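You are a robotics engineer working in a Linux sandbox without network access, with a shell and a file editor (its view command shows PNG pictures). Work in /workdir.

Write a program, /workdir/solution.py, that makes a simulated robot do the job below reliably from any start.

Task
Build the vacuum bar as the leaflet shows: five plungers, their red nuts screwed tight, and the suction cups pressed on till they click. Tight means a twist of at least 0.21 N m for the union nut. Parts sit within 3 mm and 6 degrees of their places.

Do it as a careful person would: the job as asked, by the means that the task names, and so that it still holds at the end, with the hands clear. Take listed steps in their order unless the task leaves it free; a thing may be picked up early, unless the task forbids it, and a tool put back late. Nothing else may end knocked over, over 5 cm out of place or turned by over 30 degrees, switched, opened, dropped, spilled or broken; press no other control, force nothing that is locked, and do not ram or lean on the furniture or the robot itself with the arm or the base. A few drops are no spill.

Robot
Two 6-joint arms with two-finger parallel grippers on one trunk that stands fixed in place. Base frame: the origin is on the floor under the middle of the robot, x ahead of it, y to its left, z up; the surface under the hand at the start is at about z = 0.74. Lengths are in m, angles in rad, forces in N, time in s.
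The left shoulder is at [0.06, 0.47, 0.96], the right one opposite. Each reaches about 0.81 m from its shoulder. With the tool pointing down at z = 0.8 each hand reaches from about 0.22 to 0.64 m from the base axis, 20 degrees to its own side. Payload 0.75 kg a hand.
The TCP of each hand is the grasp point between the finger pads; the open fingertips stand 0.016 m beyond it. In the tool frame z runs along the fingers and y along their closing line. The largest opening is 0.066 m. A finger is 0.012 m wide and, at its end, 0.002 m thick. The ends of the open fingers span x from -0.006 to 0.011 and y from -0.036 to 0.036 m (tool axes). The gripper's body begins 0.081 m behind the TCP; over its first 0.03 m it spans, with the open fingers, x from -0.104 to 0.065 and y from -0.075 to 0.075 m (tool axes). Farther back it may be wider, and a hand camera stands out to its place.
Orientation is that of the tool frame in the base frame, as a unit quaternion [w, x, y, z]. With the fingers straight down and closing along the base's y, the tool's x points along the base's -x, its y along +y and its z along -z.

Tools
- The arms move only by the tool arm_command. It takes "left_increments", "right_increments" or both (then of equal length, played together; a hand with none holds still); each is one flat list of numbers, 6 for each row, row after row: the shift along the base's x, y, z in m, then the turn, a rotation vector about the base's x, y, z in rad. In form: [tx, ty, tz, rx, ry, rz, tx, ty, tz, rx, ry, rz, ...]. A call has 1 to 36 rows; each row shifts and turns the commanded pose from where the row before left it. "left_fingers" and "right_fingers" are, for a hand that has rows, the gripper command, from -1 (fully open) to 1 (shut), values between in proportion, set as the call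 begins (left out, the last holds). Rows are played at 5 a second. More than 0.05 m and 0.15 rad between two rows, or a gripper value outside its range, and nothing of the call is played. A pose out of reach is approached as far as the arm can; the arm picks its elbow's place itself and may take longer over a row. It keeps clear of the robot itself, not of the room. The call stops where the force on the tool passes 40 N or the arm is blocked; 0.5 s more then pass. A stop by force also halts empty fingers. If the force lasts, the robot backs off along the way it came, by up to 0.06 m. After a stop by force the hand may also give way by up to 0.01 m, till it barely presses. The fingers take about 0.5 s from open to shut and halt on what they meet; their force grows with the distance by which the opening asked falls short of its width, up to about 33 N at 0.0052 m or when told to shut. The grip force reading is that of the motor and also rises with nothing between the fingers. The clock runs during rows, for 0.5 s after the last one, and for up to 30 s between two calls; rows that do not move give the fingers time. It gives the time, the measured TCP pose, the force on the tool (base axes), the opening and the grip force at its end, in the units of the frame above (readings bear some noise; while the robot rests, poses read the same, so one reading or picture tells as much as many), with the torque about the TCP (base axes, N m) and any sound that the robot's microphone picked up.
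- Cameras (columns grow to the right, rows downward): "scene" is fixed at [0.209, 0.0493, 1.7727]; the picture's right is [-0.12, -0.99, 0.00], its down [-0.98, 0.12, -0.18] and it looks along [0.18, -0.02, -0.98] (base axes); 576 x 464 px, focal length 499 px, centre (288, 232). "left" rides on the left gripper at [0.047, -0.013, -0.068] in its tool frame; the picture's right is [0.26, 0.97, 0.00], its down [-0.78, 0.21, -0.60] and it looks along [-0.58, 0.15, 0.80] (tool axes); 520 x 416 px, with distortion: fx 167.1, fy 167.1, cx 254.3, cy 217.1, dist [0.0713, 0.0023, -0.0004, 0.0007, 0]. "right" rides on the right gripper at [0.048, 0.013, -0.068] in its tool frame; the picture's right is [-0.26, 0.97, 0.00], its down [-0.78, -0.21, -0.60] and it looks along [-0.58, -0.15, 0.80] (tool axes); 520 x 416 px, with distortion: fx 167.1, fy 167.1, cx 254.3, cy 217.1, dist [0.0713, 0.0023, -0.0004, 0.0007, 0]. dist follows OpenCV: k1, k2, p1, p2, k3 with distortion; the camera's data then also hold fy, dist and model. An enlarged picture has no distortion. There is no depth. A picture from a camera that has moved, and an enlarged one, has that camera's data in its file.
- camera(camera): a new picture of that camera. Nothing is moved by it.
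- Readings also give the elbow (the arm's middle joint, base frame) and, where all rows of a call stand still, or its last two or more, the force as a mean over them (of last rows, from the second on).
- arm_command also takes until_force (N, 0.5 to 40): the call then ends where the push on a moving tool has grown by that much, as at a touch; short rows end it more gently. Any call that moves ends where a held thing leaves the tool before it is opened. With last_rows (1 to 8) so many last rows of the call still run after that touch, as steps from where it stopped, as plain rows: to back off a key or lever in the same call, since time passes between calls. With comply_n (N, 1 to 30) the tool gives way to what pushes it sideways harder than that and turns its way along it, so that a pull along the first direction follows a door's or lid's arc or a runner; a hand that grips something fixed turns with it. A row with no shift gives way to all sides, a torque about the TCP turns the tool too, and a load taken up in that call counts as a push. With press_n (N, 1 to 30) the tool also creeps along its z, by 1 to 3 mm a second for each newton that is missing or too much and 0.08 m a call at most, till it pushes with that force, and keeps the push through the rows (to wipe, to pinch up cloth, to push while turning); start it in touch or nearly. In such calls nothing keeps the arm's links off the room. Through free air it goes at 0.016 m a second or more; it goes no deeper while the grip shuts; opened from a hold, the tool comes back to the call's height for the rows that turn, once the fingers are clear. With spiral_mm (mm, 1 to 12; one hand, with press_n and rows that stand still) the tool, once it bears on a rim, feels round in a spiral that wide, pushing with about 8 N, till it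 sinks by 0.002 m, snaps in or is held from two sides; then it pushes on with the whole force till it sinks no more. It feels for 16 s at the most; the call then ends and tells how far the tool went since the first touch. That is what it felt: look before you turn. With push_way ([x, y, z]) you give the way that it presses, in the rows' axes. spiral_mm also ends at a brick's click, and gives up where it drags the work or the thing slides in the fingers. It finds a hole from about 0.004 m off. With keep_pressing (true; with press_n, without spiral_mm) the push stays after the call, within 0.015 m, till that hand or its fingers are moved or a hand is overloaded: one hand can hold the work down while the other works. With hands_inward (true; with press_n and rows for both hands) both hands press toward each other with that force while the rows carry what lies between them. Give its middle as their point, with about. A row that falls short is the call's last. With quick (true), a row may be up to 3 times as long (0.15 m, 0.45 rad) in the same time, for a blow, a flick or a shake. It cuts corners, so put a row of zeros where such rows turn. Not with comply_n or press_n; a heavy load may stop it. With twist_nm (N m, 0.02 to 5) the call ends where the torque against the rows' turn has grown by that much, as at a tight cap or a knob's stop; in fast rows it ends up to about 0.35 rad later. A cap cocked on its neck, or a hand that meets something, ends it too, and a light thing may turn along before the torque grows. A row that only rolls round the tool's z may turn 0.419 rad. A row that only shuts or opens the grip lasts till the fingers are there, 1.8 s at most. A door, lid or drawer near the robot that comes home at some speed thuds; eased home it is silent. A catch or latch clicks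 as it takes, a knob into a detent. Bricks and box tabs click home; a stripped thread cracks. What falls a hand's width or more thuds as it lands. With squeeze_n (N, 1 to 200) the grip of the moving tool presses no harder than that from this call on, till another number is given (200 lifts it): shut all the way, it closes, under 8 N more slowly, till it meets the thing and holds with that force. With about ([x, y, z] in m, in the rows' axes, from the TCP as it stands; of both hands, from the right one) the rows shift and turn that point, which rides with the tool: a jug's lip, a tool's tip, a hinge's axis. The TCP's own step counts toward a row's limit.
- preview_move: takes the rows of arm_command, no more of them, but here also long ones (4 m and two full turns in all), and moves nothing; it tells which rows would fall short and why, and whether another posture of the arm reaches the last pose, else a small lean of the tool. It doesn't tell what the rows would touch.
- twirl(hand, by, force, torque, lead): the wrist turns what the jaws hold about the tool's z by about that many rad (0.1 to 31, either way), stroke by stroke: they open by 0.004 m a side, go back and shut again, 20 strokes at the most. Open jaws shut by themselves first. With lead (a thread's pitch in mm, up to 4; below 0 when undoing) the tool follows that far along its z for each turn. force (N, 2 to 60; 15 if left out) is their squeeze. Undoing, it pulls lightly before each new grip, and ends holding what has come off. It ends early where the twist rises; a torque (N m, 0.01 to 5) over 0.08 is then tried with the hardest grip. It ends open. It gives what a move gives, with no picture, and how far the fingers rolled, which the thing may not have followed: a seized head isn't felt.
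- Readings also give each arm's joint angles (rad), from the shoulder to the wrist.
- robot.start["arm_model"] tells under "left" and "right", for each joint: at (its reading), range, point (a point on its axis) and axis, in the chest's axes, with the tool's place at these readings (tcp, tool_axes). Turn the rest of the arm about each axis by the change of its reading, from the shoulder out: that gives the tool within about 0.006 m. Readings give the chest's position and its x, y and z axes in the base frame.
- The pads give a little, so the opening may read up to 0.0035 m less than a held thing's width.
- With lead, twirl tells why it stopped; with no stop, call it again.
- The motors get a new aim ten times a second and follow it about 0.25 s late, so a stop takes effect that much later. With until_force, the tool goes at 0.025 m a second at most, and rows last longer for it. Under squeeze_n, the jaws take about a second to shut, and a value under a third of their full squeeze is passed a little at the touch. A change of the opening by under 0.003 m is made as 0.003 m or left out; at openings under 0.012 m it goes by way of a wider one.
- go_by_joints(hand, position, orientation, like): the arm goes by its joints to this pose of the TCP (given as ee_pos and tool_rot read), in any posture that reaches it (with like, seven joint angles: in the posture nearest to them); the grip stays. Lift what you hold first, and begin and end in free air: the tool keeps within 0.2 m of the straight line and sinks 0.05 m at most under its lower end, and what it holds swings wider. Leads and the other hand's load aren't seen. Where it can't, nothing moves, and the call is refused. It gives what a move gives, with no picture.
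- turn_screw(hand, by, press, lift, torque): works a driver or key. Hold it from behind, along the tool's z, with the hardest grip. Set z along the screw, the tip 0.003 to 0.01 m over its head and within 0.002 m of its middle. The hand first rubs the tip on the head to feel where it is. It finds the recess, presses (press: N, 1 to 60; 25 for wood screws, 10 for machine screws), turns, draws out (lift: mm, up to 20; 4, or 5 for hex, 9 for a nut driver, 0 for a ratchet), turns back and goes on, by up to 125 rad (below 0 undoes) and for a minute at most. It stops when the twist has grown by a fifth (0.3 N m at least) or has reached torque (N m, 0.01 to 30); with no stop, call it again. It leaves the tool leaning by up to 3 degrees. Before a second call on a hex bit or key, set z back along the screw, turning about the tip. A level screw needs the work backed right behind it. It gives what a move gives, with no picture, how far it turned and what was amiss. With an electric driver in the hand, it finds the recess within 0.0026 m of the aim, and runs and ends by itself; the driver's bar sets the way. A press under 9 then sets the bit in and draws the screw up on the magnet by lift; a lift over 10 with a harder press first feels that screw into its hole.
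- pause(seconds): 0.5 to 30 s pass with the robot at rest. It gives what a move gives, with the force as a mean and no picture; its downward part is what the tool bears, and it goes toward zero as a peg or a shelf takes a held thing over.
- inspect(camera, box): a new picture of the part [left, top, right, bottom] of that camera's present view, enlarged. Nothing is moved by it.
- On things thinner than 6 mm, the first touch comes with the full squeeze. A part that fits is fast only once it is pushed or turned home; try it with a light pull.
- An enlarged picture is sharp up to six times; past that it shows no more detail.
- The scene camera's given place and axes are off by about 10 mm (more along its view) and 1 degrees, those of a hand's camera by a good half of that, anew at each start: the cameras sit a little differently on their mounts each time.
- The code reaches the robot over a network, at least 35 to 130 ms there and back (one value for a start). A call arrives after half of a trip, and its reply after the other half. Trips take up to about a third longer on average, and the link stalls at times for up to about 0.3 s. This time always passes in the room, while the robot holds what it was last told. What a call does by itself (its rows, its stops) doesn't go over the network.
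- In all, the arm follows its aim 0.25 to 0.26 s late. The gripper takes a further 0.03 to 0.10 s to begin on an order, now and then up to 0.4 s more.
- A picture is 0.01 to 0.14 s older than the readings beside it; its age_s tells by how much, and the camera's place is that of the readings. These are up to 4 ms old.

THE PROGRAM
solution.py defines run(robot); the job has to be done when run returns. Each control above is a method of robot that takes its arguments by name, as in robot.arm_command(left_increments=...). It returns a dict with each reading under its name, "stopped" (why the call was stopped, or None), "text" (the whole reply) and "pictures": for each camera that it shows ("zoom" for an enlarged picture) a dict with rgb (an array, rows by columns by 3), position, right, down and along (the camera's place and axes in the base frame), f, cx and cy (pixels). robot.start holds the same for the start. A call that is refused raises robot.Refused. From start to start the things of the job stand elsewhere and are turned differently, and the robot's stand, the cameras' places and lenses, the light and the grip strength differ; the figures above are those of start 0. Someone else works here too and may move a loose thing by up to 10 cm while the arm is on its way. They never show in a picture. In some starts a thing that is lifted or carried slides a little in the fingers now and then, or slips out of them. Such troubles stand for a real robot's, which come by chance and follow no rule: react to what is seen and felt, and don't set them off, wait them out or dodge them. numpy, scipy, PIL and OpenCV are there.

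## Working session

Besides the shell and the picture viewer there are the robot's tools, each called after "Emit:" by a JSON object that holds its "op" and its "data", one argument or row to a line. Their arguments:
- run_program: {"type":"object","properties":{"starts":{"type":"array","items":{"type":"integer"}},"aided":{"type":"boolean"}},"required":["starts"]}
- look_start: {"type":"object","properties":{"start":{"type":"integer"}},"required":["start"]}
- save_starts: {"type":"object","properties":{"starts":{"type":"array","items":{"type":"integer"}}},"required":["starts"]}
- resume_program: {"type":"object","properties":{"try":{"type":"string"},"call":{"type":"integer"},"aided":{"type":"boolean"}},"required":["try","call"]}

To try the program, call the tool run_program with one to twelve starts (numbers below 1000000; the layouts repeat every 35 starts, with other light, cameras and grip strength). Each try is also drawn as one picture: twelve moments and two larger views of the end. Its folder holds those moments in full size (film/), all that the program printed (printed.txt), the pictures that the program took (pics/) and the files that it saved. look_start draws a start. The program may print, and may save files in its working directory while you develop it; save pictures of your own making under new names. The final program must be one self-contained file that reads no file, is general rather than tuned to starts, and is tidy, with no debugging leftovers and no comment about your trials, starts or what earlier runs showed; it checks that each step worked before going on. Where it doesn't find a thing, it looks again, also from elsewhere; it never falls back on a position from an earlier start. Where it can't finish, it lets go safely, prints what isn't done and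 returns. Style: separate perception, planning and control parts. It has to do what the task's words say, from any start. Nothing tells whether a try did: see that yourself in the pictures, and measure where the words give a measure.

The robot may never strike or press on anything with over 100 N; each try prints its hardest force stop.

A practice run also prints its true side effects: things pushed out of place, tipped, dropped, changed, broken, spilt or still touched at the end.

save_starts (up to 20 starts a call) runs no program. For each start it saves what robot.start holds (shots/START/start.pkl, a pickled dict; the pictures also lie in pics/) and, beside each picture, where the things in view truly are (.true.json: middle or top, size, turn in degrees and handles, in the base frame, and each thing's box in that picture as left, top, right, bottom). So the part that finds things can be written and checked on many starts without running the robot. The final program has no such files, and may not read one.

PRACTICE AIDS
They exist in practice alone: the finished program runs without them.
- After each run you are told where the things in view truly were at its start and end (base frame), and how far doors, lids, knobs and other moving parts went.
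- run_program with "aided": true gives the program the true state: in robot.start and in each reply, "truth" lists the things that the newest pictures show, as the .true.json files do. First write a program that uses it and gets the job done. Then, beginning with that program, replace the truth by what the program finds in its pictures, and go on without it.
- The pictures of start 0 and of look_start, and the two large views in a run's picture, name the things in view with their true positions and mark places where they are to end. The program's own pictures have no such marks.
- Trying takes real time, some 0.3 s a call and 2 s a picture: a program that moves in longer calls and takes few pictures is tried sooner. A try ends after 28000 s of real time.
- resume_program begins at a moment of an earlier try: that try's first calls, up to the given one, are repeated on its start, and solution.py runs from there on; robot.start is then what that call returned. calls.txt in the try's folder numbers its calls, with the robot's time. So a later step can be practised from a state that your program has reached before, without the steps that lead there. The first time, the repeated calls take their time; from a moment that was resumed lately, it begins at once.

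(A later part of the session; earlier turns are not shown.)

```bash
cd /workdir && cat src/h_world.py src/i_eye.py
```

```text
class Part:
    """A loose part. Its slots in the world's state hold x, y, its foot's level, and the table's height."""

    def __init__(self, shape, slots, axis):
        self.shape, self.slots, self.axis = shape, slots, axis

    def body(self, state):
        x, y, level, table = state[self.slots]
        return Body(self.shape, [x, y, table + level], self.axis)


class Fitting:
    """A part on a socket, its foot at some level above the bar."""

    def __init__(self, shape, stack, level):
        self.shape, self.stack, self.level, self.slots = shape, stack, level, stack.slots
        self.tilt = 0.0
        self.turned = 0.0  # how far it has been screwed down
        self.fast = False  # whether it is known to be home for good

    def body(self, state):
        return Body(self.shape, self.stack.foot(state) + self.level * UP)


class Stack:
    """A socket with all that is on it. Its slots hold the bar's x, y and yaw, and the table's height."""

    def __init__(self, slots, number):
        self.slots, self.number, self.parts = slots, number, []

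    @staticmethod
    def shape_of(parts):
        return SOCKET.carrying(tuple((part.shape, round(part.level, 4)) for part in parts)) if parts else SOCKET

    @property
    def shape(self):
        return self.shape_of(self.parts)

    @property
    def wanted(self):
        """The kind of part that goes on next, or None."""
        return (*ORDER, None)[len(self.parts)]

    def foot(self, state):
        x, y, yaw, table = state[self.slots]
        return [x, y, table + BAR_TOP] + (self.number - 2) * SOCKET_PITCH * heading(yaw)

    def body(self, state):
        return Body(self.shape, self.foot(state))

    def bearing(self, shape, level=None):
        """A part as it would sit on this socket: at a level, or else home."""
        return Fitting(shape, self, shape.home if level is None else level)


class World:
    """A Kalman filter over the errors of the arms and cameras and the places of the things.

    Each arm has joint offsets, sag under its own weight, a camera that sits a little
    off its mount, and the rounding of its readings, which is drawn anew with each move.
    """
    OFFSET, SAG, MOUNT, ROUNDING = (np.arange(6) + 6 * k for k in range(4))
    GATE = 20  # squared deviations beyond which a sighting is not of the thing expected

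    def __init__(self, arms):
        self.arms = arms
        self.state, self.cover = np.zeros(0), np.zeros((0, 0))
        spread = np.r_[np.array([1.3, 0.9, 0.9, 2.5, 2.2, 3.5]) * DEG, np.array([0, 1, 2, 8, 8, 0.1]) * 1e-3,
                       [7 * MM] * 3, [0.5 * DEG] * 3, [0.6e-3] * 6]
        self.slots = {name: self.extend(np.zeros(24), spread) for name in arms}
        self.table = self.extend([TABLE_Z], [1 * MM])[0]
        self.bar = self.extend([0.5, 0, np.pi / 2], [1, 1, 1])
        self.bar_known = self.bar_sure = False
        self.loose = []
        self.stacks = [Stack(np.r_[self.bar, self.table], number) for number in range(5)]
        self.floor_views = []  # (arm's name, joint angles, mask of the bare table) of each wide picture

    def extend(self, values, spread):
        slots = len(self.state) + np.arange(len(values))
        self.state, self.cover = np.r_[self.state, values], np.pad(self.cover, (0, len(values)))
        self.reset(slots, values, spread)
        return slots

    def reset(self, slots, values, spread):
        """Forgets all that was known of some quantities, and starts them afresh."""
        self.state[slots] = values
        self.cover[slots, :] = self.cover[:, slots] = 0
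        self.loosen(slots, spread)

    def loosen(self, slots, spread):
        self.cover[slots, slots] += np.square(spread)

    def add_part(self, body, spread):
        slots = self.extend(body.foot - self.table_z * UP, [spread, spread, 0])
        self.loose.append(Part(body.shape, np.r_[slots, self.table], body.axis))
        return self.loose[-1]

    def parts(self, shape):
        return [part for part in self.loose if part.shape is shape]

    def missing(self, shape):
        """How many parts of a kind are neither fitted nor known to lie anywhere."""
        fitted = sum(fitting.shape is shape for stack in self.stacks for fitting in stack.parts)
        return max(len(self.stacks) - fitted - len(self.parts(shape)), 0)

    def unsettle(self, thing, spread):
        """Allows for a thing having been moved."""
        self.loosen(thing.slots[:3], [spread, spread, spread / 0.2 * (thing not in self.loose)])

    @property
    def table_z(self):
        return self.state[self.table]

    def body(self, thing):
        return thing.body(self.state)

    def things(self):
        """All round things: the loose parts and the stacks."""
        return self.loose + self.stacks * self.bar_known

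    def bodies(self, without=()):
        return [self.body(thing) for thing in self.things() if thing not in without]

    def bar_frame(self):
        x, y, yaw = self.state[self.bar]
        return Pose([x, y, self.table_z], about_z(yaw))

    def note_move(self, name, travel):
        self.reset(self.slots[name][self.ROUNDING], 0, np.full(6, 0.6e-3))
        self.loosen(self.slots[name][self.OFFSET], 0.4e-3 * np.sqrt(np.abs(travel)))

    def offsets(self, name):
        return self.state[self.slots[name][self.OFFSET]]

    def bias(self, name, angles):
        """How far the joints truly stand from their motors."""
        return self.offsets(name) + self.state[self.slots[name][self.SAG]] * self.arms[name].load(angles)

    def rounding(self, name):
        return self.state[self.slots[name][self.ROUNDING]]

    def true_angles(self, name, angles):
        return angles + self.bias(name, angles) + self.rounding(name)

    def mount(self, name):
        return self.arms[name].mount.nudged(self.state[self.slots[name][self.MOUNT]])

    def tool(self, name, angles):
        return self.arms[name].pose(self.true_angles(name, angles))

    def camera(self, name, angles):
        return self.tool(name, angles) @ self.mount(name)

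    def predict(self, name, angles, things):
        """Where a camera should see the marks of some things, and how that depends on the state.

        A sighting is (x / z, y / z, log z) in the camera's frame.
        """
        arm, own = self.arms[name], self.slots[name]
        tool, points, axes = arm.chain(self.true_angles(name, angles))
        camera, load = tool @ self.mount(name), arm.load(angles)
        sightings, slopes = [], []
        for thing in things:
            mark = self.body(thing).mark
            x, y, z = seen = camera.into(mark)
            z = max(z, 0.01)
            moves = np.zeros((len(self.state), 3))
            by_joint = np.cross(mark - points, axes) @ camera.R
            moves[own] = np.r_[by_joint, by_joint * load[:, None], -np.eye(3), np.cross(seen, np.eye(3)), by_joint]
            for slot in thing.slots:
                nudged = self.state.copy()
                nudged[slot] += 1e-5
                moves[slot] = (thing.body(nudged).mark - mark) @ camera.R / 1e-5
            sightings.append([x / z, y / z, np.log(z)])
            slopes.append(np.array([[1, 0, -x / z], [0, 1, -y / z], [0, 0, 1]]) @ moves.T / z)
        return np.ravel(sightings), np.vstack(slopes)

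    def match(self, name, angles, things, fits):
        """The largest set of (thing, fit) pairs that agree with the estimate and with each other."""
        if not things or not fits:
            return []
        sightings, slopes = self.predict(name, angles, things)
        slopes = slopes[np.arange(len(slopes)) % 3 < 2]
        seen = np.array([fit.sighting[:2] for fit in fits])
        noise = 4 * np.mean([fit.spread[0] for fit in fits]) ** 2 * np.eye(2)
        alike = np.array([[thing.shape.name == fit.body.shape.name for fit in fits] for thing in things])

        def surprises(expected, cover):
            own = np.einsum("iaib->iab", cover.reshape(len(things), 2, -1, 2)) + noise
            gaps = seen - expected[:, None]
            return np.where(alike, np.einsum("ija,iab,ijb->ij", gaps, np.linalg.inv(own), gaps), np.inf)

        def grow(i, j, expected, cover):
            pairs, cost, table = [], 0, surprises(expected, cover)
            while table[i, j] < self.GATE:
                pairs, cost, rows = pairs + [(i, j)], cost + table[i, j] - self.GATE, slice(2 * i, 2 * i + 2)
                gain = cover[:, rows] @ np.linalg.inv(cover[rows, rows] + noise)
                expected = expected + (gain @ (seen[j] - expected[i])).reshape(-1, 2)
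                cover = cover - gain @ cover[rows]
                table = surprises(expected, cover)
                for taken_thing, taken_fit in pairs:
                    table[taken_thing] = table[:, taken_fit] = np.inf
                i, j = np.unravel_index(table.argmin(), table.shape)
            return cost, pairs

        start = sightings.reshape(-1, 3)[:, :2], slopes @ self.cover @ slopes.T
        _, best = min([grow(i, j, *start) for i, j in np.argwhere(surprises(*start) < self.GATE)], default=(0, []))
        return [(things[i], fits[j]) for i, j in best]

    def update(self, name, angles, pairs):
        """Takes in the (thing, fit) pairs of one picture."""
        if not pairs:
            return
        things, fits = zip(*pairs)
        seen = np.concatenate([fit.sighting for fit in fits])
        noise = np.diag(np.concatenate([fit.spread for fit in fits]) ** 2)
        before = self.state
        for _ in range(3):
            expected, slopes = self.predict(name, angles, things)
            gain = np.linalg.solve(slopes @ self.cover @ slopes.T + noise, slopes @ self.cover).T
            self.state = before + gain @ (seen - expected + slopes @ (self.state - before))
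        self.shrink(gain, slopes, noise)

    def take_mount(self, name, change, information):
        """Takes in a measurement of a camera's place on its hand."""
        slots = self.slots[name][self.MOUNT]
        slopes, noise = np.eye(len(self.state))[slots], np.linalg.inv(information)
        gain = np.linalg.solve(slopes @ self.cover @ slopes.T + noise, slopes @ self.cover).T
        self.state = self.state + gain @ (change - self.state[slots])
        self.shrink(gain, slopes, noise)

    def shrink(self, gain, slopes, noise):
        keep = np.eye(len(self.state)) - gain @ slopes
        self.cover = keep @ self.cover @ keep.T + gain @ noise @ gain.T


class Eye:
    """Looks through one hand's camera, and tells the world what it sees."""
    GOOD = 0.45  # the score from which a fit is believed
    REACH = 10 * MM  # how far from its expected place a thing is sought in a close look

    def __init__(self, robot, world, hand):
        self.robot, self.world, self.hand = robot, world, hand
        self.lens = hand.arm.wide_view
        self.gains = white_balance(self.lens)

    def wide(self):
        return View(self.robot.camera(camera=self.hand.name)["pictures"][self.hand.name])

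    def zoom(self, points, margin):
        """An enlarged picture of some points (camera's frame) and a margin round them."""
        points = np.asarray(points)
        pixels = self.lens.project(np.vstack([points + margin * way for way in (X, Y, -X, -Y)]))
        low, high, size = pixels.min(0), pixels.max(0), self.lens.size
        half = size / 2 * np.clip(np.max((high - low) / size), 1 / 6, 0.7)
        middle = np.clip((low + high) / 2, half, size - half)
        box = [int(round(value)) for value in np.r_[middle - half, middle + half]]
        return View(self.robot.inspect(camera=self.hand.name, box=box)["pictures"]["zoom"])

    def zoom_on(self, bodies, margin):
        ends = [body.point(height) for body in bodies for height in (0, body.shape.height)]
        return self.zoom(ends, max(body.shape.radius for body in bodies) + margin)

    def expected(self, thing):
        """The body of a thing, in the camera's frame."""
        return self.world.body(thing).seen_from(self.hand.camera)

    def in_hand(self):
        """What the fingers hold, in the camera's frame."""
        return [self.hand.held.seen_from(self.world.mount(self.hand.name))] if self.hand.held else []

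    def screen(self, bodies=(), bar=True):
        """A test for the points behind the fingers, the bar or some bodies (all in the camera's frame)."""
        tests = [finger_shadow(self.world.mount(self.hand.name), self.hand.gap)] + [body.hides for body in bodies]
        if bar and self.world.bar_known:
            tests.append(bar_shadow(self.hand.camera.inverse() @ self.world.bar_frame()))
        return lambda points: np.any([test(points) for test in tests], axis=0)

    def screen_for(self, thing, more=()):
        """A test for the points of a thing that anything else hides."""
        camera, sight = self.hand.camera, unit(self.expected(thing).mark)
        others = [body.seen_from(camera) for body in self.world.bodies([thing])]
        near = [body for body in others if length(cross(sight, body.mark)) < 0.06]
        return self.screen(near + self.in_hand() + list(more), bar=isinstance(thing, Part))

    def believable(self, fit, share=0.5):
        return fit is not None and fit.score > self.GOOD and fit.share > share

    def match(self, things, fits):
        return self.world.match(self.hand.name, self.hand.angles, things, fits)

    def tell(self, pairs):
        self.world.update(self.hand.name, self.hand.angles, pairs)

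    def calibrate(self):
        """Measures the camera's place on the hand by the fingers, at two openings."""
        shots, nominal = [], self.hand.arm.mount
        for gap in (20 * MM, MAX_GAP):
            self.hand.grip(gap, rest=3)
            tips = nominal.into(np.vstack([finger_corners(self.hand.gap, side, back=20) for side in (-1, 1)]))
            shots += [(self.wide(), self.hand.gap), (self.zoom(tips, 14 * MM), self.hand.gap)]
        score, change, information = max((fit_mount(shots, nominal, np.r_[0, 0, depth, 0, 0, 0])
                                          for depth in (-12 * MM, 0, 12 * MM)), key=lambda fit: fit[0])
        if score > 0.5:
            self.world.take_mount(self.hand.name, change, information / 4)
        return score > 0.5

    def scan(self):
        """Measures the known things in a wide view, and takes a closer look at any new ones."""
        world, view = self.world, self.wide()
        colours = Colours(view, self.gains)
        self.sight_bar(view, colours)
        camera, hidden = self.hand.camera, self.screen(self.in_hand())
        leads = find_leads(view, camera, colours, world.table_z)
        guesses = [resting(shape, camera, point, world.table_z, [(UP, 0)])[0]
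                   for shape, point in leads if shape is not PLUNGER]
        fits = [locate(view, [guess.seen_from(camera)], 4 * MM, 3 * MM, hidden=hidden) for guess in guesses]
        fits = [fit for fit in fits if self.believable(fit, 0.8)]
        self.tell(self.match(world.loose, fits))
        world.floor_views.append((self.hand.name, self.hand.angles, colours.table | colours.red | colours.blue))
        for fit in fits:
            if not self.explained(fit.body.shape, fit.body.point(fit.body.shape.spot)):
                self.adopt(fit)
        for shape, point in leads:
            in_the_way = length((point - self.hand.pose.p)[:2]) < 0.13
            if (world.missing(shape) or in_the_way) and not self.explained(shape, camera.into(point)):
                self.examine(shape, camera.into(point))

    def sight_bar(self, view, colours):
        """Measures the bar in a wide view by its stacks: where it should be, or else where its colours show."""
        world, camera, hidden = self.world, self.hand.camera, self.screen(self.in_hand(), bar=False)

        def fits_at(place):
            state = world.state.copy()
            state[world.bar] = place
            guesses = [stack.body(state).seen_from(camera) for stack in world.stacks]
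            fits = [locate(view, [guess], 14 * MM, 3 * MM, hidden=hidden) for guess in guesses]
            return [fit for fit in fits if self.believable(fit, 0.7)]

        places, rough = [world.state[world.bar]] * world.bar_known, find_bar(view, camera, colours, world.table_z)
        if rough is not None and all(length((rough - place) * [1, 1, 0.14]) > 10 * MM for place in places):
            places.append(rough)
        fits, place = max([(fits_at(place), place) for place in places], key=lambda pair: len(pair[0]), default=([], 0))
        if len(fits) > 1:
            if not world.bar_known or len(self.match(world.stacks, fits)) < max(2, len(fits) - 2):
                world.reset(world.bar, place, [0.02, 0.02, 0.1])
            world.bar_known = world.bar_sure = True
            self.tell(self.match(world.stacks, fits))

    def explained(self, shape, point):
        """Whether a spot of colour (camera's frame) belongs to a known thing."""
        parts = self.world.loose + [part for stack in self.world.stacks for part in stack.parts]
        bodies = [self.expected(part) for part in parts if part.shape is shape] + self.in_hand()
        return any(length(cross(unit(point), body.point(body.shape.spot))) < 0.018 for body in bodies)

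    def examine(self, shape, point):
        """Enlarges a spot of colour (camera's frame), and adopts the part if it is one, however it lies."""
        camera, table_z = self.hand.camera, self.world.table_z
        view, hidden = self.zoom([point], 55 * MM if shape is PLUNGER else 32 * MM), self.screen()
        ends = [(UP, 0)] + [(-UP, shape.height)] * (shape is not PLUNGER)
        sides = [shape.on_side(azimuth) for azimuth in np.arange(0, 360, 10) * DEG]
        fits = []
        for poses, lean in ((ends, 0.0), (sides, 3 * DEG)):
            guesses = [body.seen_from(camera) for body in resting(shape, camera, camera.out(point), table_z, poses)]
            fits.append(locate(view, guesses, 4 * MM, 3 * MM, lean, hidden))
        fits = [fit for fit in fits if self.believable(fit)]
        if fits:
            self.adopt(max(fits, key=lambda fit: fit.score))

    def adopt(self, fit):
        """Enters a part that lies on the table into the world."""
        shape, camera = fit.body.shape, self.hand.camera
        seen = fit.body.placed_by(camera)
        if seen.lying:
            axis, level = shape.on_side(azimuth_of(seen.axis))
        else:
            axis, level = (UP, 0) if seen.axis[2] > 0 else (-UP, shape.height)
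        mark = on_level(camera, fit.body.mark, self.world.table_z + level + shape.mark * axis[2])
        self.tell([(self.world.add_part(seen.moved(mark, axis), 0.05), fit)])

    def shows(self, thing):
        """Whether enough of a thing should be in view for measuring it."""
        return Outline(self.lens, self.expected(thing), self.screen_for(thing)).share > 0.35

    def take(self, thing, fit):
        """Takes in a close fit. It has to be a clear one to show that a thing has moved."""
        if not self.believable(fit, 0.15):
            return False
        if not self.match([thing], [fit]):
            if fit.score * fit.share < 0.3:
                return False
            self.world.unsettle(thing, 10 * MM)
        self.tell([(thing, fit)])
        return True

    def sight(self, thing, view=None):
        """Measures a known thing closely. False if it isn't seen where it should be."""
        body, guess = self.world.body(thing), self.expected(thing)
        turns = np.arange(-2, 3) * 10 * DEG if body.lying else [0]
        guesses = [guess.moved(guess.mark, (about_z(turn) @ body.axis) @ self.hand.camera.R) for turn in turns]
        fit = locate(view or self.zoom_on([guess], self.REACH), guesses, self.REACH, 4 * MM, body.lying * 4 * DEG,
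                     self.screen_for(thing))
        if body.lying and self.believable(fit, 0.15):
            thing.axis, _ = thing.shape.on_side(azimuth_of(self.hand.camera.R @ fit.body.axis))
        return self.take(thing, fit)

    def sight_held(self, view=None, blockers=()):
        """Measures how the held part sits in the fingers. False if it isn't seen there."""
        mount, held = self.world.mount(self.hand.name), self.hand.held
        view = view or self.zoom_on(self.in_hand(), 8 * MM)
        hidden = self.screen([self.expected(thing) for thing in blockers], bar=False)
        forms = [held.squashed(share * Y) for share in ((0.06, 0.11, 0.16) if held.shape is CUP else (0,))]
        for turns, reach in (([0], 3 * MM), (np.arange(-40, 41, 8) * DEG, 9 * MM)):
            guesses = [form.placed_by(mount.inverse() @ Pose(np.zeros(3), np.eye(3)).turned(turn * Y, PINCH))
                       for turn in turns for form in forms]
            fit = locate(view, guesses, reach, reach / 2, 3 * DEG, hidden)
            if self.believable(fit, 0.25):
                self.hand.held = fit.body.placed_by(mount)
                return True
        return False

    def sight_both(self, stack):
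        """Measures the held part and a stack in one picture. False unless the stack is seen."""
        view = self.zoom_on(self.in_hand() + [self.expected(stack)], 4 * MM)
        self.sight_held(view, [stack])
        return self.sight(stack, view)

    def sight_top(self, stack, highest):
        """Measures the level of the nut or cup that tops a stack. False if it isn't seen there."""
        top, camera = stack.parts[-1], self.hand.camera
        shape, up = top.shape, camera.R[2]
        levels = np.arange(shape.home, highest + 6 * MM, 6 * MM)
        guesses = [self.expected(stack.bearing(shape, level)) for level in levels]
        view = self.zoom_on([self.expected(stack), guesses[-1]], self.REACH)
        fit = locate(view, guesses, self.REACH, 4 * MM, 4 * DEG * (shape is CUP), self.screen_for(stack))
        if not self.believable(fit, 0.25) or not Colours(view, self.gains).fill(view, fit.body):
            return False
        foot = fit.body.foot
        top.level = camera.out(foot)[2] - self.world.body(stack).foot[2]
        top.tilt = angle_between(fit.body.axis, up)
        below = locate(view, [Body(stack.shape_of(stack.parts[:-1]), foot - top.level * up, up)], 4 * MM, 2 * MM,
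                       hidden=self.screen_for(stack, [fit.body]))
        if self.believable(below, 0.25):
            outward = foot - (foot @ up) * up
            top.level = (foot * (below.body.foot @ outward) / (foot @ outward) - below.body.foot) @ up
        top.level = max(top.level, shape.home - MM)
        return self.take(top, fit)
```

```bash
cd /workdir && cat src/k_plan.py src/m_control.py
```

```text
# ======================================================================
# Planning: grasps and obstacles
# ======================================================================

HEADROOM = 0.15  # above the table: what the hand and its load keep to on their way
FINGER_ROOM = 16 * MM  # by which the fingers open wider than a part
PINCH = np.array([2.5, 0, 11.5]) * MM  # where the fingers take a part, in the tool's frame


def pointing(azimuth, tilt):
    """The tool's axes with the fingers leaning toward an azimuth and the camera on the low side."""
    return about_z(azimuth) @ about_y(np.pi - tilt)


def grasp_of(shape, lean, pinch=PINCH):
    """A body in the tool's frame whose axis leans by some angle from the fingers'."""
    axis = -np.array([np.sin(lean), 0, np.cos(lean)])
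    return Body(shape, pinch - shape.grip_height * axis, axis)


def lean_of(held):
    return float(np.arctan2(-held.axis[0], -held.axis[2]))


def hold_pose(held, target, closing):
    """The tool's pose that has a held body at the target, the fingers closing toward an azimuth."""
    R = axes_of(target.axis, heading(closing)) @ axes_of(held.axis, Y).T
    return Pose(target.foot - R @ held.foot, R)


def above_table(pose, table_z):
    """The pose, raised if the fingertips would touch the table."""
    tips = pose.out(np.vstack([finger_corners(0, side, back=0) for side in (-1, 1)]))
    return pose.shifted(max(table_z + 0.8 * MM - tips[:, 2].min(), 0) * UP)


def block(xs, ys, zs, spacing):
    """Points that fill a box, given in millimetres."""
    lines = [np.linspace(low, high, int(np.ceil((high - low) / spacing)) + 1) for low, high in (xs, ys, zs)]
    return np.array(list(itertools.product(*lines))) * MM


def hand_points(camera_y):
    return np.vstack([block((-24, 24), (-77, 77), (-105, -81), 12),  # the fingers' rail
                      block((30, 63), (camera_y - 10, camera_y + 10), (-92, -81), 11),  # the camera's bracket
                      block((42, 60), (camera_y - 10, camera_y + 10), (-68, -68), 10),  # the camera
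                      block((-104, -55), (-25, 25), (-140, -92), 13),  # the box opposite
                      block((-30, 30), (-30, 30), (-225, -105), 30)])


HAND_BODY = {"left": hand_points(-13), "right": hand_points(13)}


def finger_points(gap):
    points = np.vstack([block((max(-2 - 0.345 * back, -28), min(8 + 0.204 * back, 28)),
                              (0.09 * back, min(1.6 + 0.432 * back, 30)), (16 - back, 16 - back), 10)
                        for back in (0, 6, 12, 19, 27, 35, 44, 53, 62, 72, 84)]) + gap / 2 * Y
    return np.vstack([points, points * [1, -1, 1]])


class Obstacles:
    """How high things stand on the table, cell by cell."""
    CELL, CORNER, SIZE = 2 * MM, np.array([0.0, -0.66]), (450, 720)
    MARGINS = np.array([4, 6, 8, 12, 16]) * MM
    FLAT_THINGS = 20 * MM  # the height taken for whatever else covers the table

    def __init__(self, table_z, ground, bodies):
        self.table_z = table_z
        self.heights = ground.copy()
        circle = np.array([heading(turn) for turn in np.arange(12) * np.pi / 6])
        for body in bodies:
            for radius, height in body.shape.rims:
                middle = body.point(height)
                self.raise_to(middle + radius * circle, middle[2] + radius * length(body.axis[:2]) - table_z)
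        self.ceilings = [np.maximum(cv2.dilate(self.heights, disc(margin / self.CELL)) + 0.4 * margin,
                                    cv2.dilate(self.heights, disc(0.5 * margin / self.CELL)) + margin)
                         for margin in self.MARGINS]

    @classmethod
    def cells(cls, points):
        """The rows and columns of some points."""
        cells = np.clip(np.round((points[..., :2] - cls.CORNER) / cls.CELL), 0, np.subtract(cls.SIZE, 1)).astype(int)
        return cells[..., 0], cells[..., 1]

    @classmethod
    def grid(cls, z, stride=1):
        places = np.moveaxis(np.mgrid[:cls.SIZE[0]:stride, :cls.SIZE[1]:stride], 0, -1) * cls.CELL + cls.CORNER
        return np.dstack([places, np.full(places.shape[:2], z)])

    @classmethod
    def ground(cls, world):
        """The heights of the bar and of all that isn't a part; -1 where the table is bare."""
        coarse = cls.grid(world.table_z, 2)
        bare = np.zeros(coarse.shape[:2], bool)
        for name, angles, mask in world.floor_views:
            camera = world.camera(name, angles)
            near = ~bare & (np.linalg.norm(coarse - camera.p, axis=-1) < 0.45)
            bare[near] = share_in(world.arms[name].wide_view, camera, mask, coarse[near][:, None]) > 0
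        covered = np.uint8(~bare).repeat(2, 0).repeat(2, 1)
        covered &= cv2.dilate(cv2.erode(covered, disc(14 * MM / cls.CELL)), disc(20 * MM / cls.CELL))
        along, beyond, _ = np.moveaxis(world.bar_frame().into(cls.grid(0)) * [1, -1, 1], -1, 0)
        inward = cv2.distanceTransform(covered, cv2.DIST_L2, 3) * cls.CELL
        leaflet = (beyond > 0.15) * (np.abs(along) < 0.35) * np.clip(2.5 * (inward - 20 * MM), 0, 0.25)
        heights = np.where(covered, cls.FLAT_THINGS + leaflet * world.bar_known, -1)
        heights[(np.abs(np.abs(along) - 151 * MM) < 16 * MM) & (np.abs(beyond) < 46 * MM)] = cls.FLAT_THINGS
        heights[(np.abs(along) < 185 * MM) & (np.abs(beyond) < 21 * MM)] = BAR_TOP
        return heights.astype(np.float32)

    def raise_to(self, outline, height):
        rows, columns = self.cells(outline)
        patch = self.heights[rows.min():rows.max() + 1, columns.min():columns.max() + 1]
        corners = np.int32(np.c_[columns - columns.min(), rows - rows.min()])
        inside = cv2.fillConvexPoly(np.zeros(patch.shape, np.uint8), corners, 1) > 0
        patch[inside] = np.maximum(patch[inside], height)

    def clearance(self, name, poses, gap):
        """The margin by which a hand, in each of an array of poses, clears everything."""
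        points = np.vstack([HAND_BODY[name], finger_points(gap)]) @ np.swapaxes(poses.R, -1, -2) + poses.p[:, None]
        cells, levels = self.cells(points), points[..., 2] - self.table_z
        passed = np.sum([np.all(levels > ceiling[cells], 1) for ceiling in self.ceilings], 0)
        over_table = np.maximum(levels[:, :len(HAND_BODY[name])].min(1) - 5 * MM, 0)
        return np.minimum(np.r_[0, self.MARGINS][passed], over_table)

    def room(self):
        """Each cell's distance from the nearest thing or edge of the table."""
        return cv2.distanceTransform(np.uint8(self.heights < 0), cv2.DIST_L2, 3) * self.CELL


# ======================================================================
# Planning: which hand takes which part where
# ======================================================================

class Planner:
    """Weighs the ways of holding and carrying things."""
    LEANS = np.arange(-180, 180, 5) * DEG
    CLOSINGS = np.arange(-180, 180, 5) * DEG
    MAX_TILT = 52 * DEG
    REGRASP = 6.0  # the cost of setting a part down on the way
    HOPELESS = 1e3

    def __init__(self, world):
        self.world = world
        self.mapped, self.heights = None, None
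        self.unrest = 0.0  # chance in the costs, so that a way that failed isn't chosen for ever
        self.chance = np.random.default_rng(0)

    @property
    def ground(self):
        known = len(self.world.floor_views), tuple(np.round(self.world.state[self.world.bar] / [1, 1, 5] / MM))
        if known != self.mapped:
            self.mapped, self.heights = known, Obstacles.ground(self.world)
        return self.heights

    def obstacles(self, without=(), more=()):
        return Obstacles(self.world.table_z, self.ground, self.world.bodies(without) + list(more))

    def route(self, name, start, goal, held):
        """Joint angles that lead from above one pose to above another, over everything between."""
        arm = self.world.arms[name]
        ceiling = self.world.table_z + np.maximum(cv2.dilate(self.ground, disc(8)), HEADROOM)
        load = [held.foot, held.point(held.shape.height)] if held else []
        points = np.vstack([HAND_BODY[name], finger_points(MAX_GAP / 2)] + load)

        def over(pose):
            outer = pose.out(points)
            return arm.within_reach(pose.shifted(max(np.max(ceiling[Obstacles.cells(outer)] - outer[:, 2]), 0) * UP))

        first, last = arm.angles(over(start)), arm.angles(over(goal))
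        path = np.linspace(first, last, int(np.max(np.abs(last - first) / [1, 1, 1, 2, 2, 2]) / 0.068) + 2)
        for angles in itertools.chain(path[1:-1], path[1:-1]):
            angles[:3] = arm.angles(over(arm.pose(angles)))[:3]
        return path

    def closings(self, body):
        return azimuth_of(body.axis) + np.array([-0.5, 0.5]) * np.pi if body.lying else self.CLOSINGS

    def costs(self, name, body, obstacles, rise, leans=LEANS, pinch=PINCH):
        """The cost of holding a body, by lean and closing direction. The hand has to be able to rise from there."""
        arm, shape = self.world.arms[name], body.shape
        outer = np.array([axes_of(body.axis, heading(closing)) for closing in self.closings(body)])
        inner = np.array([axes_of(grasp_of(shape, lean).axis, Y).T for lean in leans])
        R = outer @ inner[:, None]
        poses = Pose(body.point(shape.grip_height) - R @ pinch, R)
        angles = arm.angles(poses)
        readings = angles - self.world.offsets(name)
        span = np.maximum(*(np.linalg.norm(arm.stretch(poses.shifted(step * UP)), axis=-1) for step in (0, rise)))
        tilt = np.arccos(np.clip(-R[..., 2, 2], -1, 1))
        usable = ((tilt < self.MAX_TILT) & (span < arm.reach) & (span > 0.2)
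                  & (readings[..., 4] > 0.35) & (np.abs(readings[..., 3]) < 1.9)
                  & np.all((readings > arm.limits[:, 0] + 0.12) & (readings < arm.limits[:, 1] - [0.12, 0.04, *[0.12] * 4]), -1))
        clearance = np.zeros(usable.shape)
        gap = shape.grip_width + FINGER_ROOM
        clearance[usable] = obstacles.clearance(name, Pose(poses.p[usable], R[usable]), gap)
        cost = ((tilt / (28 * DEG)) ** 2 * np.where(R[..., 2, 0] > 0, 2, 1)
                + 0.5 * readings[..., 3] ** 2 + 0.1 * readings[..., 5] ** 4 / 4
                + 5 * np.maximum(0.7 - readings[..., 4], 0) ** 2
                + np.maximum(1 + (span - arm.reach) / 0.025, 0) ** 2
                + 8 * (1 - clearance / Obstacles.MARGINS[-1]) ** 2
                + self.unrest * self.chance.random(usable.shape[0])[:, None])
        return np.where(clearance >= Obstacles.MARGINS[0], cost, np.inf)

    def task(self, target):
        """For a loose part, a part to be fitted or a resting body: the body, its obstacles and the rise."""
        if isinstance(target, Body):
            return target, self.obstacles(), 0.04
        if isinstance(target, Part):
            return self.world.body(target), self.obstacles([target]), 0.04
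        return self.world.body(target), self.obstacles([target.stack]), target.stack.shape.height - target.level + 0.015

    def table(self, body, obstacles, rise):
        """The least cost of holding a body, by hand and lean."""
        return np.array([self.costs(name, body, obstacles, rise).min(1) for name in HANDS])

    def closing(self, name, target, lean):
        """The best closing direction for a hand that holds the target at a lean."""
        body, obstacles, rise = self.task(target)
        costs = self.costs(name, body, obstacles, rise, [lean])[0]
        if np.isinf(costs.min()):
            raise Mishap(f"the {name} hand has no room for the {body.shape.name}")
        return self.closings(body)[costs.argmin()]

    def rests(self, shape, obstacles, lying):
        """Some bodies at free places where a part could be set down."""
        room, places = obstacles.room(), Obstacles.grid(self.world.table_z)
        far = np.array([np.linalg.norm((places - arm.shoulder)[..., :2], axis=-1) for arm in self.world.arms.values()])
        spots = []
        for distances in (far.max(0), far[0], far[1]):
            merit = np.where(room > 32 * MM, 2 * np.minimum(room, 0.06) - np.abs(distances - 0.42), -np.inf)
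            for _ in range(4):
                if np.isfinite(merit.max()):
                    spots.append(places[np.unravel_index(merit.argmax(), merit.shape)])
                    merit[np.linalg.norm(places - spots[-1], axis=-1) < 0.06] = -np.inf
        poses = [(UP, 0)] + [shape.on_side(azimuth) for azimuth in np.arange(0, 360, 30) * DEG if lying]
        return [Body(shape, spot + level * UP - shape.height / 2 * axis * [1, 1, 0], axis)
                for spot in spots for axis, level in poses]

    def nearest_rest(self, name, held):
        """The easiest place for a hand to get rid of what it holds."""
        obstacles = self.obstacles()
        rests = self.rests(held.shape, obstacles, lying=abs(lean_of(held)) > 45 * DEG)
        return min(rests, key=lambda body: self.costs(name, body, obstacles, 0.04, [lean_of(held)]).min())

    def next_move(self, shape, stacks):
        """What to carry next: (hand's name, lean, part, the fitting it becomes or the body it rests as)."""
        parts, obstacles = self.world.parts(shape), self.obstacles()
        fittings = [stack.bearing(shape) for stack in stacks]
        rests = self.rests(shape, obstacles, not all(self.world.body(part).upright for part in parts))
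        targets = fittings + rests
        sources = np.array([self.table(*self.task(part)) for part in parts])
        tables = np.array([self.table(*self.task(fitting)) for fitting in fittings]
                          + [self.table(body, obstacles, 0.04) for body in rests])
        steps = np.array([(table + tables).min((1, 2)) for table in tables[len(fittings):]]).reshape(-1, len(targets))
        onward = np.full((len(targets), len(fittings)), np.inf)  # from each target on to each socket
        np.fill_diagonal(onward, 0)
        for _ in range(3):
            onward[len(fittings):] = self.REGRASP + (steps[..., None] + onward).min(1)
        ways = (sources[:, None] + tables).min((2, 3))[..., None] + onward  # by part, first target and socket
        totals = np.minimum(ways.min(1), self.HOPELESS)
        pairs = [pair for pair in zip(*linear_sum_assignment(totals)) if totals[pair] < self.HOPELESS]
        if not pairs:
            raise Mishap(f"no {shape.name} can be brought to a free socket")
        part, socket = max(pairs, key=lambda pair: tables[pair[1]].min() - 0.3 * sources[pair[0]].min())
        target = ways[part, :, socket].argmin()
        hand, lean = np.unravel_index((sources[part] + tables[target]).argmin(), tables[target].shape)
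        return HANDS[hand], self.LEANS[lean], parts[part], targets[target]

    def regrasp(self, fitting):
        """How to take hold of a part that isn't home on its socket: (hand's name, lean)."""
        costs = self.table(*self.task(fitting)) + self.table(*self.task(fitting.stack.bearing(fitting.shape)))
        hand, lean = np.unravel_index(costs.argmin(), costs.shape)
        return HANDS[hand], self.LEANS[lean]

    def early_move(self):
        """Like next_move, for a part that the things on the bar would later put out of reach. None if there is none."""
        world = self.world
        finished = [world.body(stack.bearing(shape)) for stack in world.stacks for shape in ORDER]
        for part in world.parts(NUT) + world.parts(CUP):
            body = world.body(part)
            later = self.table(body, self.obstacles([part], finished), 0.04).min()
            if later < self.REGRASP:
                continue
            now, obstacles = self.table(*self.task(part)), self.obstacles(more=finished)
            rests = self.rests(part.shape, obstacles, not body.upright)
            ways = np.array([now + self.table(rest, obstacles, 0.04) for rest in rests])
            if rests and ways.min() < later - 1:
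                rest, hand, lean = np.unravel_index(ways.argmin(), ways.shape)
                return HANDS[hand], self.LEANS[lean], part, rests[rest]
        return None

    def strokes(self, nut):
        """How to screw a nut down: (hand's name, grasp, the closing directions of one stroke)."""
        body, obstacles = self.world.body(nut.stack.bearing(NUT)), self.obstacles([nut.stack])
        best = 0, None
        for name, lean in itertools.product(HANDS, np.arange(0, 51, 5) * DEG):
            pinch = PINCH if lean else PINCH * [0.3, 1, 1]
            usable = np.isfinite(self.costs(name, body, obstacles, 0.02, [lean], pinch)[0])
            for last in np.flatnonzero(usable & ~np.roll(usable, 1)):
                count = np.roll(usable, -last).argmin()
                merit = (count - 1) * (1 - lean / (100 * DEG))
                if merit > best[0]:
                    closings = self.CLOSINGS[last] + np.arange(count)[::-1] * (self.CLOSINGS[1] - self.CLOSINGS[0])
                    best = merit, (name, grasp_of(NUT, lean, pinch), closings)
        if best[1] is None:
            raise Mishap("no hand can turn the nut")
        return best[1]


# ======================================================================
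# Control: one arm
# ======================================================================

class Hand:
    """Moves one arm. The poses that it takes and tells are true ones, as the world has them.

    The soft joints trail the pose that they are told, the aim: they sag under the arm's weight,
    and friction holds each one back till the aim leads it by a certain angle. The hand allows for both.
    """
    SAG = np.array([0, -2.7, -1.6, -5.2, -3.9, 0]) * 1e-3  # radians for each N m of load
    FRICTION = np.array([1.9, 16, 4.8, 1.5, 2.8, 1.4]) * 1e-3  # the lead at which a joint follows
    ROWS_PER_CALL = 36

    def __init__(self, robot, world, name):
        self.robot, self.world, self.name = robot, world, name
        self.arm = world.arms[name]
        self.reply = robot.start
        self.held = None  # the body in the fingers, in the tool's frame
        self.guess_aim()

    # ---- readings

    def reading(self, key):
        return np.array(self.reply[f"{self.name}_{key}"])

    @property
    def angles(self):
        return self.reading("joint angles")[Arm.JOINTS] * self.arm.mirror

    @property
    def motors(self):
        """The joint readings, less their rounding as far as the camera has shown it."""
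        return self.angles + self.world.rounding(self.name)

    @property
    def gap(self):
        return float(self.reading("finger_gap"))

    @property
    def pose(self):
        return self.world.tool(self.name, self.angles)

    @property
    def camera(self):
        return self.world.camera(self.name, self.angles)

    @property
    def twist(self):
        """The torque with which the fingers turn something clockwise about the upright."""
        fingers = self.pose.R[:, 2]
        return float(self.reading("wrist_torque") @ fingers / fingers[2])

    def heard(self, *sounds):
        return any(sound in str(self.reply.get("heard", "")) for sound in sounds)

    def miss(self, pose, point=PINCH):
        """How far to the side a point of the tool is from where a pose would have it."""
        return length((pose.out(point) - self.pose.out(point))[:2])

    # ---- the aim

    def aim_for(self, motors):
        """The aim that brings the motors to some angles."""
        return self.arm.within_reach(self.arm.pose(motors + self.SAG * self.arm.load(motors) + self.lead), 4 * MM)

    def guess_aim(self):
        """At the start and after a stop, the robot aims so as to stay where it is."""
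        self.lead = self.FRICTION * [0, 0.5, 0, 0, 0, 0]
        self.aim = self.aim_for(self.angles)
        self.doubt = 4.0  # the variance of the aim, as a multiple of that of a move's outcome
        self.moved_freely = False

    def learn(self):
        """After a move through free air, corrects the idea of the aim by where the motors have got to."""
        if self.moved_freely:
            gain = self.doubt / (self.doubt + 1)
            self.aim, self.doubt = self.aim.toward(self.aim_for(self.motors), gain), gain
        self.moved_freely = False

    def command(self, rows, gap=None, **options):
        options[f"{self.name}_increments"] = [float(value) for value in np.ravel(rows)]
        if gap is not None:
            options[f"{self.name}_fingers"] = float(np.clip(1 - 2 * gap / MAX_GAP, -1, 1))
        before, self.reply = self.angles, self.robot.arm_command(**options)
        self.world.note_move(self.name, self.angles - before)

    def send(self, rows, **options):
        """Plays rows. False if they ended early: at the twist that was asked for, or for want of reach."""
        rows = np.round(rows, 4)
        for first in range(0, len(rows), self.ROWS_PER_CALL):
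            self.command(rows[first:first + self.ROWS_PER_CALL], **options)
            stopped = self.reply["stopped"]
            if stopped or "out of reach" in self.reply["text"]:
                self.guess_aim()
                if stopped and "torque grew" not in stopped:
                    raise Mishap(f"the {self.name} arm stopped: {stopped}")
                return False
        for row in rows:
            self.aim = Pose(self.aim.p + row[:3], rot(row[3:]) @ self.aim.R)
        return True

    # ---- moves

    def grip(self, gap, rest=3, **options):
        self.learn()
        self.send(np.zeros((rest, 6)), gap=gap, **options)

    def roll(self, angle, **options):
        """Turns the tool about its own axis, by the last joint alone."""
        self.learn()
        count = int(abs(angle) / 0.41) + 1
        return self.send([np.r_[0, 0, 0, self.aim.R[:, 2] * angle / count]] * count, **options)

    def play(self, path, rest=0, push=None, **options):
        """Follows a path of true joint angles. With a push (newtons, downward) it is to touch something."""
        self.learn()
        steps = [self.motors] + [angles - self.world.bias(self.name, angles) for angles in path]
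        strain = self.arm.strain(steps[-1], -(push or 0) * UP)
        aim, rows = self.aim, []
        for before, after in zip(steps, steps[1:]):
            self.lead = np.clip(self.lead + 8 * (after - before) + strain, -self.FRICTION, self.FRICTION)
            last, aim = aim, self.aim_for(after + strain)
            step = last.step_to(aim)
            count = int(max(length(step[:3]) / 0.049, length(step[3:]) / 0.149)) + 1
            rows += [step / count] * count
        self.doubt += 0.1 + min(length(steps[-1] - steps[0]), 0.6)
        done = self.send(rows + [np.zeros(6)] * rest, **options)
        self.moved_freely = done and push is None
        return done

    def relax(self):
        """Takes the load off the joints, where they are."""
        self.lead = self.lead / 2
        self.play([self.world.true_angles(self.name, self.angles)], push=0)

    def line(self, start, goal, pace=0.03):
        """Joint angles along a straight way, at most `pace` apart, and closer toward the end."""
        step = start.step_to(goal)
        count = int(1.5 * max(length(step[:3]) / pace, length(step[3:]) / 0.11)) + 1
        shares = np.sin(np.linspace(0, np.pi / 2, count + 1)[1:])
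        return [self.arm.angles(self.arm.within_reach(start.toward(goal, share))) for share in shares]

    def move(self, pose, pace=0.03, **options):
        """Goes straight up or down to a pose, making up for any small miss to the side at the outset."""
        start = pose.shifted((self.pose.p[2] - pose.p[2]) * UP)
        return self.play(self.line(start, pose, pace), **options)

    def swivel(self, centre, angle, **options):
        """Turns the tool clockwise about the upright through a point."""
        start = self.pose
        turns = np.linspace(0, -angle, int(abs(angle) / 0.125) + 2)[1:]
        return self.play([self.arm.angles(start.turned(turn * UP, centre)) for turn in turns], **options)

    def settle(self, pose, tolerance):
        """Goes to a pose that is near, in up to three goes."""
        for _ in range(3):
            if self.miss(pose) < tolerance and abs(self.pose.p[2] - pose.p[2]) < 1.5 * tolerance:
                break
            self.move(pose, 0.01)
```

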